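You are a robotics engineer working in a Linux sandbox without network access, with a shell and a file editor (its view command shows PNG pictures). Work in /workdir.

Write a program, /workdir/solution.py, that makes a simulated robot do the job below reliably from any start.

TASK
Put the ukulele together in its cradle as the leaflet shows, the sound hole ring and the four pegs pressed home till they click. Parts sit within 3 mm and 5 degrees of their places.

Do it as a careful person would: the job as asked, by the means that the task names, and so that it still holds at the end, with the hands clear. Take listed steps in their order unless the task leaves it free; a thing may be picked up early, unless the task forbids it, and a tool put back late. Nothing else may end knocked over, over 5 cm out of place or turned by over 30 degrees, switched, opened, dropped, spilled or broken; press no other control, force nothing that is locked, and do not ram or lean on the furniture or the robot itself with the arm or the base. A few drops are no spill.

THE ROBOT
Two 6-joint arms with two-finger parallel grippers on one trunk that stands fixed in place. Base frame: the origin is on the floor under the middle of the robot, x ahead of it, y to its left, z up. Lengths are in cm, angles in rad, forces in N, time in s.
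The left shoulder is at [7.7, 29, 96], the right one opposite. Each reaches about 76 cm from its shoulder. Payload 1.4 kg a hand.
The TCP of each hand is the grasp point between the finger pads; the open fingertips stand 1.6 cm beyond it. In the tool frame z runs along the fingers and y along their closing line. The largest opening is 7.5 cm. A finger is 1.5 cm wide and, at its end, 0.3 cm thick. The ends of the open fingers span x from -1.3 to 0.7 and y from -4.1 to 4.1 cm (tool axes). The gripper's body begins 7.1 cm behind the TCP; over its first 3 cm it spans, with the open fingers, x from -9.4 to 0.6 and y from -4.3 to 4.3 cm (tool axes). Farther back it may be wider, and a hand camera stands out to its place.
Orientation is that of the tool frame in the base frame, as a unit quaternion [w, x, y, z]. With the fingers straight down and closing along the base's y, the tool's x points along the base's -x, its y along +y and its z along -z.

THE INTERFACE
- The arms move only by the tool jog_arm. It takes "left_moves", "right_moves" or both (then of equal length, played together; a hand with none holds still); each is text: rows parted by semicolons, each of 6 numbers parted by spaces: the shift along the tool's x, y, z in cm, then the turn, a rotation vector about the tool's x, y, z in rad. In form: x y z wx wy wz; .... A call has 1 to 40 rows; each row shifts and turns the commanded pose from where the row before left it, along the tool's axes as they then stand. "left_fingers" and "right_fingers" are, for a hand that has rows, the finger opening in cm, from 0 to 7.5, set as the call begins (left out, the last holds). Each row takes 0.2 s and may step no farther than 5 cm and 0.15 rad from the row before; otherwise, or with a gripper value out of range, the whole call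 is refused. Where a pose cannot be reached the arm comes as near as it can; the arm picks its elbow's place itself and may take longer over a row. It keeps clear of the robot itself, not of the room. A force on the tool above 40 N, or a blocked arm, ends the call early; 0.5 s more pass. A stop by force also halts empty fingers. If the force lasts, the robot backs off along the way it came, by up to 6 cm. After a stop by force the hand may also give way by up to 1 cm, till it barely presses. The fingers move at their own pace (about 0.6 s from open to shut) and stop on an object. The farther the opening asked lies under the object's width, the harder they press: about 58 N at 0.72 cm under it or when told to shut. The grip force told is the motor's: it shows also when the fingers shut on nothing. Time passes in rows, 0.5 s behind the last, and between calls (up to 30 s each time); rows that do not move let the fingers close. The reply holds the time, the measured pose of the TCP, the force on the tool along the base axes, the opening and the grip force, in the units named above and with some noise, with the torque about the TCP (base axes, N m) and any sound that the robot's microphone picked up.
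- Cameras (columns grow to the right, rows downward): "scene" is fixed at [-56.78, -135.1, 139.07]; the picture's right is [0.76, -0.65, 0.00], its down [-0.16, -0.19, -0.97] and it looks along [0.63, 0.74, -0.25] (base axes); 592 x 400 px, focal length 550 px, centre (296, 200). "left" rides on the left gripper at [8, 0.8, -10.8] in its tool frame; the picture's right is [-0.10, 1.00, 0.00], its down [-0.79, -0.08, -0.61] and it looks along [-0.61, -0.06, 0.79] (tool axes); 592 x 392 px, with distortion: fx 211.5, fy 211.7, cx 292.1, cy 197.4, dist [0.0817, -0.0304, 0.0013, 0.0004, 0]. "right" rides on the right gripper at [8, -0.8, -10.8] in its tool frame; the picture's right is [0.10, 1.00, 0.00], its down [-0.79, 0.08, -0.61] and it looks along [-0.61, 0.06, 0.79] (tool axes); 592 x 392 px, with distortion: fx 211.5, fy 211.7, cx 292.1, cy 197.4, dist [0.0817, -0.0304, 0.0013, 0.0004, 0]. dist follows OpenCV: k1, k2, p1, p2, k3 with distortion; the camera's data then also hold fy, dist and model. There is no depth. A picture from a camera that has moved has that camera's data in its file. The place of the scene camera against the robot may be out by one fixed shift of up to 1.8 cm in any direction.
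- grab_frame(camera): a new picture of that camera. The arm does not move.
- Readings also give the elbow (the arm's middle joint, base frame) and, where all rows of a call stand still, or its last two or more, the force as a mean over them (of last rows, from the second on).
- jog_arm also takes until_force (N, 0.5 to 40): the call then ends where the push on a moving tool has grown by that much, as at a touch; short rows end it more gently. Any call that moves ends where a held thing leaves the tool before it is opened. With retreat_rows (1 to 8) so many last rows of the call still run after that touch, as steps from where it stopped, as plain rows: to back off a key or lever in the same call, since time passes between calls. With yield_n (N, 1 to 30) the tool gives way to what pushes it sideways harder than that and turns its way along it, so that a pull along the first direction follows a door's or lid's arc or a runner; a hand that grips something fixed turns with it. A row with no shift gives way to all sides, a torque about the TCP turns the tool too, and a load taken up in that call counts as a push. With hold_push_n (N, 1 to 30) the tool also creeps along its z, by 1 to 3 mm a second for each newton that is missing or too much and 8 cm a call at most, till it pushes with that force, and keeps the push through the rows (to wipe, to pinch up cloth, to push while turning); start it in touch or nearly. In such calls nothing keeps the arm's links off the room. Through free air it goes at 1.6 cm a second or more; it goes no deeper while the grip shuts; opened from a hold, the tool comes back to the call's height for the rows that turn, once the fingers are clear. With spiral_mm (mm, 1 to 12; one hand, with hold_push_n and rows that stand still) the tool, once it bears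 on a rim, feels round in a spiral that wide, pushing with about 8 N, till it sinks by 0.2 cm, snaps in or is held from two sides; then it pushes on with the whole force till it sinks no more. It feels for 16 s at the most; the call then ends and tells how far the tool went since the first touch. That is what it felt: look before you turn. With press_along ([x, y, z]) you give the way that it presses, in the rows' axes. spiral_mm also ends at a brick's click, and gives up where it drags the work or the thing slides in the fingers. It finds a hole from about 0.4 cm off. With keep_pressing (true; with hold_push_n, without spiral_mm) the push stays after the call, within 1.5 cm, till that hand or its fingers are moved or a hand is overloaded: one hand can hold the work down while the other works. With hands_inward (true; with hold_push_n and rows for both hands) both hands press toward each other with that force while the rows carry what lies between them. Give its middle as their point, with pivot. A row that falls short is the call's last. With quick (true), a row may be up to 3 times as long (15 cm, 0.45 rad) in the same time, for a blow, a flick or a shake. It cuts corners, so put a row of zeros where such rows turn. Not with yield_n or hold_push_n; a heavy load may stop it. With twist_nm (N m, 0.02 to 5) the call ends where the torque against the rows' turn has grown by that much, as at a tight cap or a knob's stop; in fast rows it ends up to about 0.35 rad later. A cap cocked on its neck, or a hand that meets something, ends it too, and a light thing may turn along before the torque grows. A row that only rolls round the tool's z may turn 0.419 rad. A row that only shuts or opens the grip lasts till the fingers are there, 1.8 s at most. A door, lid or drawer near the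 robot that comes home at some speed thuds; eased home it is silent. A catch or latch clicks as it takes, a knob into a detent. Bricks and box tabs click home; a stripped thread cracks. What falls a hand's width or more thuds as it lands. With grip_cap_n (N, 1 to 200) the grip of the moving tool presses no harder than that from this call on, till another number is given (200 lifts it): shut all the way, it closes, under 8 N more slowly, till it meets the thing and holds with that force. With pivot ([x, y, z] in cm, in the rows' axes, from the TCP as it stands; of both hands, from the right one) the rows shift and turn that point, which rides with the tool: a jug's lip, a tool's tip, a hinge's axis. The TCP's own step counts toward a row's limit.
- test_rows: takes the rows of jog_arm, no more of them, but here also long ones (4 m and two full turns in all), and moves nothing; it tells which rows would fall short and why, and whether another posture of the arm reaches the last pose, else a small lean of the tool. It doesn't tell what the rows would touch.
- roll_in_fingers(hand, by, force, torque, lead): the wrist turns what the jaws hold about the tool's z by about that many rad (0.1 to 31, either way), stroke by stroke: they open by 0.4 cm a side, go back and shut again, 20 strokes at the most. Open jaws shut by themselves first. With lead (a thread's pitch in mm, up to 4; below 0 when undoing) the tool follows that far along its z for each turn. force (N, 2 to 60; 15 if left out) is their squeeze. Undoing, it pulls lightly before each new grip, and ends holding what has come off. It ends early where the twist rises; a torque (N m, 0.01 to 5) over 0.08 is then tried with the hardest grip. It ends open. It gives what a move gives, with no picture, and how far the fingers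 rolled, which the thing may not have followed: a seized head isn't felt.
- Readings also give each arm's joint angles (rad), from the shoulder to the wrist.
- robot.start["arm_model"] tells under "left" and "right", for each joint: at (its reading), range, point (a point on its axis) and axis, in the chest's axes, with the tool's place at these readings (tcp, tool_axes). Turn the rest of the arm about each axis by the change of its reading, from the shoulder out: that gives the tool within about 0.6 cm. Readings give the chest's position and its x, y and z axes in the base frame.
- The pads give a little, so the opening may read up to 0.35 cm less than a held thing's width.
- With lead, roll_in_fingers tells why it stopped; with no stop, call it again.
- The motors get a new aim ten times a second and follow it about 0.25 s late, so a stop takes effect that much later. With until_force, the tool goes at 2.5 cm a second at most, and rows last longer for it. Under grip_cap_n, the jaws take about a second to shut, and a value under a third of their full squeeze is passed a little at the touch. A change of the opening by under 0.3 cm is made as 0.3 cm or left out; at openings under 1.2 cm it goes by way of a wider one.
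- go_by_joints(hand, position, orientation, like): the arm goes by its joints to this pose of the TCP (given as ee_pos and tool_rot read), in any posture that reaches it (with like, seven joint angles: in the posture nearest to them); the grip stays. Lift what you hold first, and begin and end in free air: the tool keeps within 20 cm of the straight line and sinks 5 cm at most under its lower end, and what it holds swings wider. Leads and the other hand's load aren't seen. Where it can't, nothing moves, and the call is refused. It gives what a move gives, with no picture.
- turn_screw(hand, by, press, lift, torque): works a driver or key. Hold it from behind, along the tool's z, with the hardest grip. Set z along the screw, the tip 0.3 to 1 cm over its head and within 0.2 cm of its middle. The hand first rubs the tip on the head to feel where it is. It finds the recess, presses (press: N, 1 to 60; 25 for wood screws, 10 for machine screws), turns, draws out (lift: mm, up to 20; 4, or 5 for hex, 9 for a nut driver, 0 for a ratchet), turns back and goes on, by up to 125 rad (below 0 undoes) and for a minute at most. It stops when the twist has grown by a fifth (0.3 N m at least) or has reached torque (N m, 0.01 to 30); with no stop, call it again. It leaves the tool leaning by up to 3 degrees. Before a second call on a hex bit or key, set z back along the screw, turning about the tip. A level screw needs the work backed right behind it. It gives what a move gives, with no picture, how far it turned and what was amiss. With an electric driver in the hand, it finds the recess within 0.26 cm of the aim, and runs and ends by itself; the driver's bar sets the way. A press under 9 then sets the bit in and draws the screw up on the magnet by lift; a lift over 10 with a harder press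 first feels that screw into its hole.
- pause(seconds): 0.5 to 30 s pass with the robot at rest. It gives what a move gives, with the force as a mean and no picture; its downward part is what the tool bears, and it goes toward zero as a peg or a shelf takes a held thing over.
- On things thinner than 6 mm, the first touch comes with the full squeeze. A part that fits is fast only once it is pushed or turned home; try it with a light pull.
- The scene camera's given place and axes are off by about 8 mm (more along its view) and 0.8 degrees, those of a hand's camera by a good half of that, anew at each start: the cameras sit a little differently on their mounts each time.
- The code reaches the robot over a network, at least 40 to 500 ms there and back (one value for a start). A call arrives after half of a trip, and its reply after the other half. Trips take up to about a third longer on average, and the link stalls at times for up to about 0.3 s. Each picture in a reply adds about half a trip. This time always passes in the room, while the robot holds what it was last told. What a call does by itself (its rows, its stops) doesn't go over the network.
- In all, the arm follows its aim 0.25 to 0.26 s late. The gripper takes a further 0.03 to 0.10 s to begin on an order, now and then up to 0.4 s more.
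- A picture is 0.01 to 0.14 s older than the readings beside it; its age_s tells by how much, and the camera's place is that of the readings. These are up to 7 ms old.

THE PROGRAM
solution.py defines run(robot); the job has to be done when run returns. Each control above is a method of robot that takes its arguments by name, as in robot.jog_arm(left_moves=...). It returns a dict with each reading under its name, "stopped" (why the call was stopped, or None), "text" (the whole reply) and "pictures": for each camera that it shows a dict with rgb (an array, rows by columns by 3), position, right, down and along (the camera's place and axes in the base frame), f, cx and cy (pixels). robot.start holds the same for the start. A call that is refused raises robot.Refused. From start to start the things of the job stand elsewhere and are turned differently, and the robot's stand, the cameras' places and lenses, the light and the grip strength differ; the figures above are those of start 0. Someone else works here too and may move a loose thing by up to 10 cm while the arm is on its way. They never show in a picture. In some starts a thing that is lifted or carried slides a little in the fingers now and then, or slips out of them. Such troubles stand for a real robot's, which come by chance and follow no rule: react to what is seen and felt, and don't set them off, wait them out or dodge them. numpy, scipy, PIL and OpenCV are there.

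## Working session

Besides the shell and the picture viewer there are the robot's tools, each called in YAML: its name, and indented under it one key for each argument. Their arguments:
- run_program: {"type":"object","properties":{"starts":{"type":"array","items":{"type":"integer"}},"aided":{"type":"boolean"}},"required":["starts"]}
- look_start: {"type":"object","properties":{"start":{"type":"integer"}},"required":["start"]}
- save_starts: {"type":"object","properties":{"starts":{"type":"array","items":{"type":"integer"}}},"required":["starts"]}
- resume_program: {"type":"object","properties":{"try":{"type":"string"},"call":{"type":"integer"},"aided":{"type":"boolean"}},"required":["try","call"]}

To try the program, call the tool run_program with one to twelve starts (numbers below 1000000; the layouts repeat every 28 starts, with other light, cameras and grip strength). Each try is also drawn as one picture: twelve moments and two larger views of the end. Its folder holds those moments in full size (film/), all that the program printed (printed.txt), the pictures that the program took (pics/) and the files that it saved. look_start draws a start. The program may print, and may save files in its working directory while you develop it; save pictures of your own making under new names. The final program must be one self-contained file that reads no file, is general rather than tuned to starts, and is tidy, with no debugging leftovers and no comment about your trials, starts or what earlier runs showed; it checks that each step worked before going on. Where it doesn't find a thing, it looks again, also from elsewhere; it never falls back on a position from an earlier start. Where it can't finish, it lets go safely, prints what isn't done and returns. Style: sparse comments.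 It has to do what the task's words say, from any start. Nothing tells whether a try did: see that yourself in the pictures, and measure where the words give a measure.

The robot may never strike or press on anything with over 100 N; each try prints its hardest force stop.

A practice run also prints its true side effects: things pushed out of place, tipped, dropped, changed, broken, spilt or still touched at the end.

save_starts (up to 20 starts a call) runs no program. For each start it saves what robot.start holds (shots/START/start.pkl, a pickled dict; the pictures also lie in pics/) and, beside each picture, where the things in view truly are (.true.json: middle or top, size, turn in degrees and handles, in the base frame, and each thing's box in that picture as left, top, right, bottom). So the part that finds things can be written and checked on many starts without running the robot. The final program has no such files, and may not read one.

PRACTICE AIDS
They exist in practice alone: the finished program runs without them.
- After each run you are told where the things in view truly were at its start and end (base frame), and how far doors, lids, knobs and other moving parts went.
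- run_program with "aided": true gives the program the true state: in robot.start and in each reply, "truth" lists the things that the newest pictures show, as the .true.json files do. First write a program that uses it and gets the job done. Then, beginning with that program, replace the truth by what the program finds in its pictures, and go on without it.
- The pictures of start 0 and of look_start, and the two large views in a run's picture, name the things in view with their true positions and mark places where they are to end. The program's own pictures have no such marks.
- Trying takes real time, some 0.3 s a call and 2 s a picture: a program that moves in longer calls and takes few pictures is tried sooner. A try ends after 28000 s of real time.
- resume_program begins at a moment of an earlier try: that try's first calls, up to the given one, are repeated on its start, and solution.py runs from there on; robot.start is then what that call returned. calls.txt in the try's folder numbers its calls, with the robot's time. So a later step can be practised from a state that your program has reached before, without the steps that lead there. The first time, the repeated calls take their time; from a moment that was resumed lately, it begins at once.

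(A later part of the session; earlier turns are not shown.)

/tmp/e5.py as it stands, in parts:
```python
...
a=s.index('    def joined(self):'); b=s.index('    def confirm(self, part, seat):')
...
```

View /tmp/last_055_start1039.jpg

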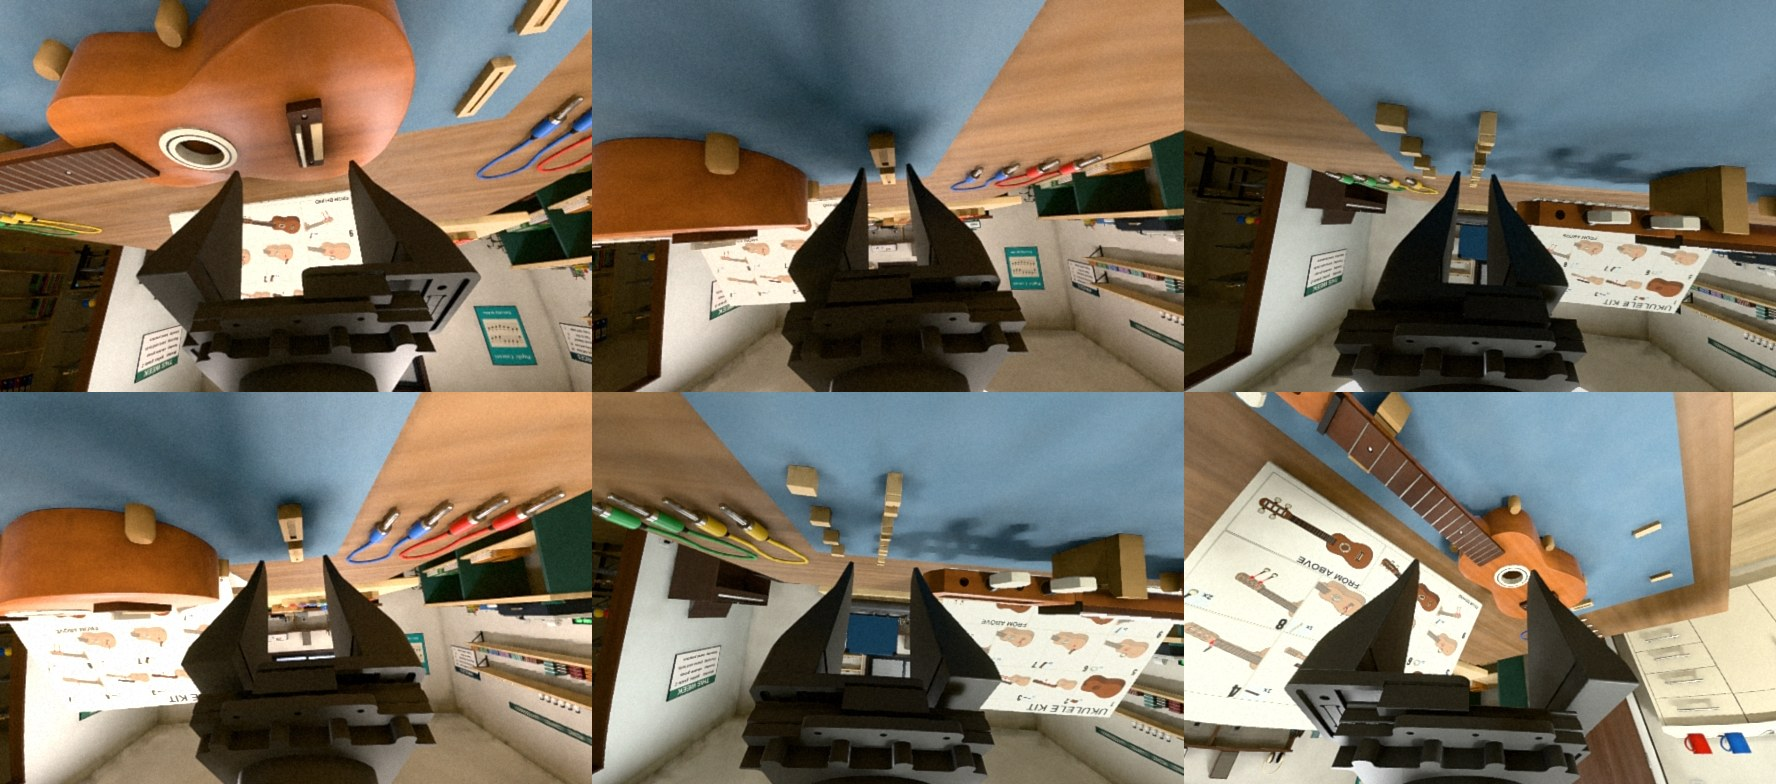

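View /tmp/last_056_start1036.jpg

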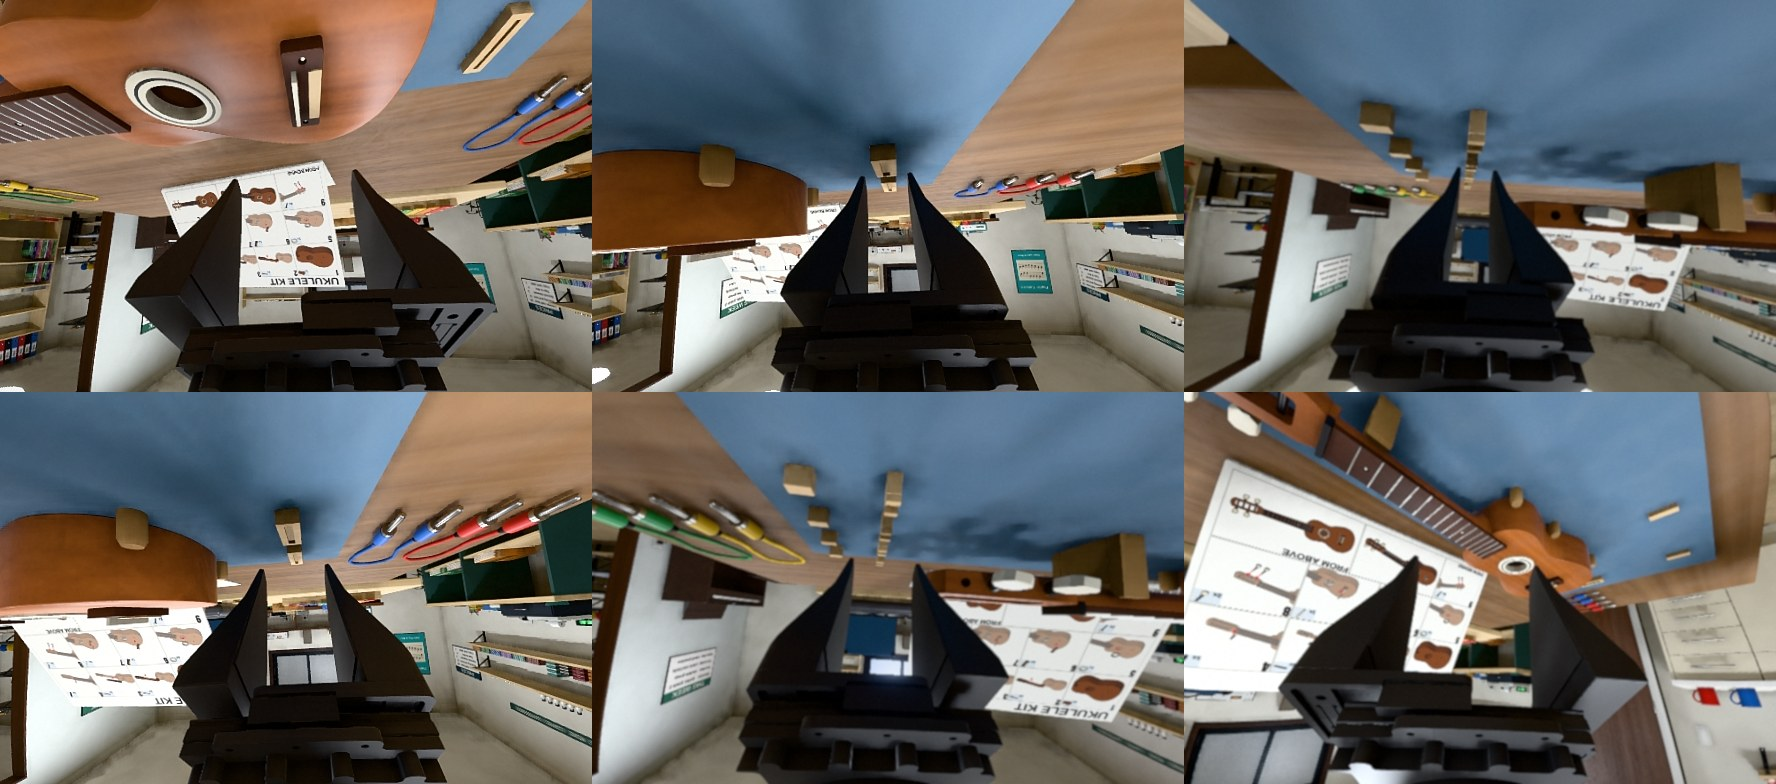

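```bash
cd /workdir; python - <<'E'
from PIL import Image
import glob,os
W=Image.new('RGB',(592*3,392*4))
for r,run in enumerate(('055_start1039','056_start1036')):
    f=[p for p in sorted(glob.glob('runs/%s/pics/*.png'%run),key=lambda p:int(os.path.basename(p).split('_')[0])) if 'scene' not in p][-14:-8]
    for i,p in enumerate(f): W.paste(Image.open(p),(592*(i%3),392*(i//3+2*r)))
W.save('/tmp/a.jpg',quality=88)
E
cmp solution.py dev/final_056.py && echo final in place
```

```text
final in place
```

View /tmp/a.jpg

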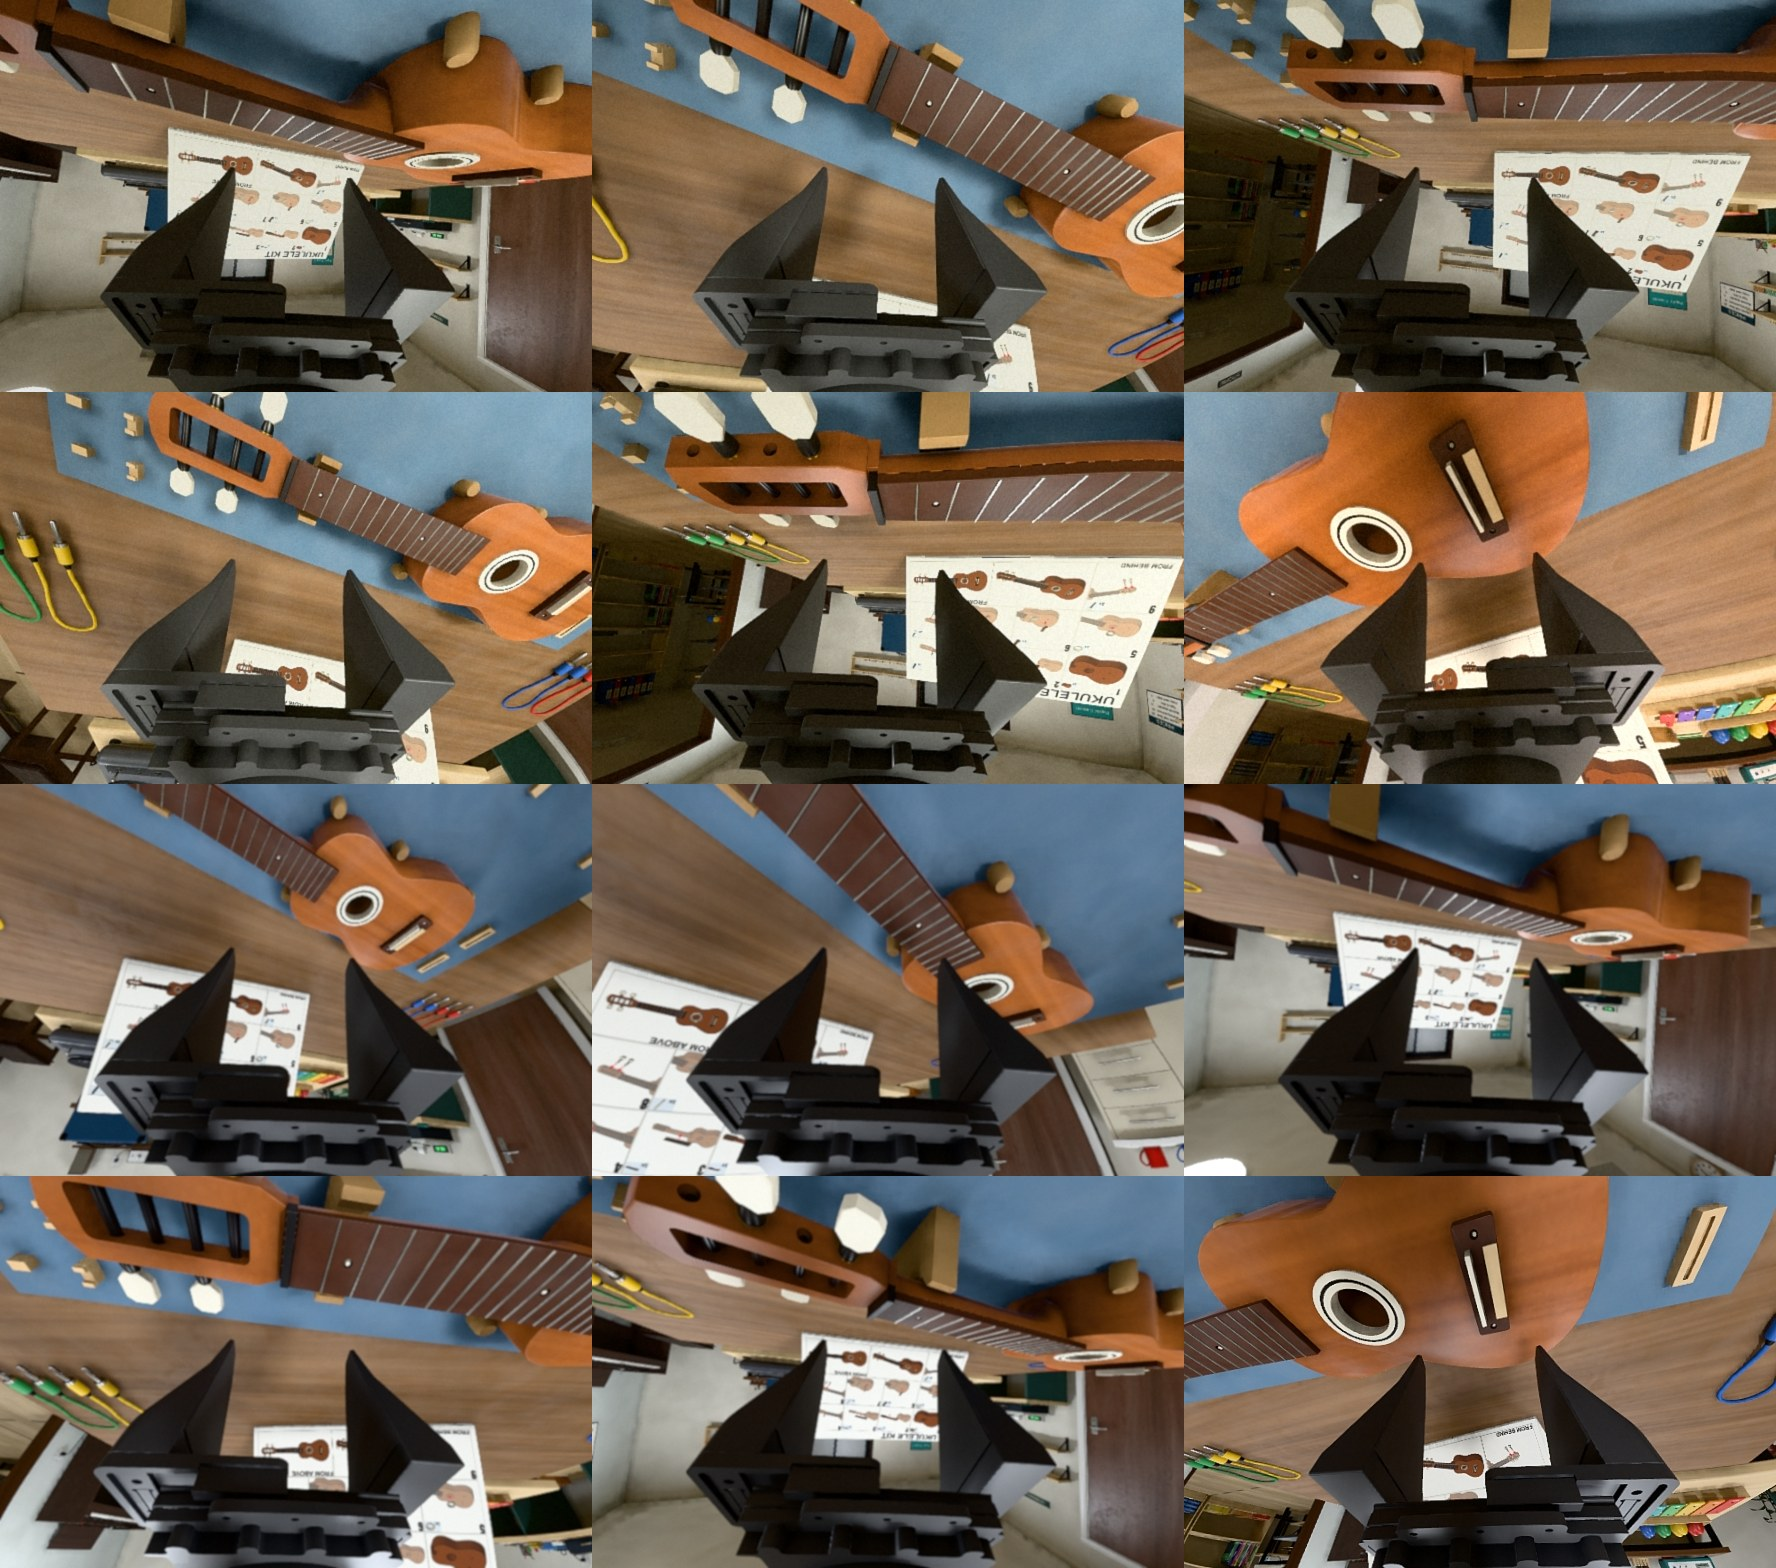

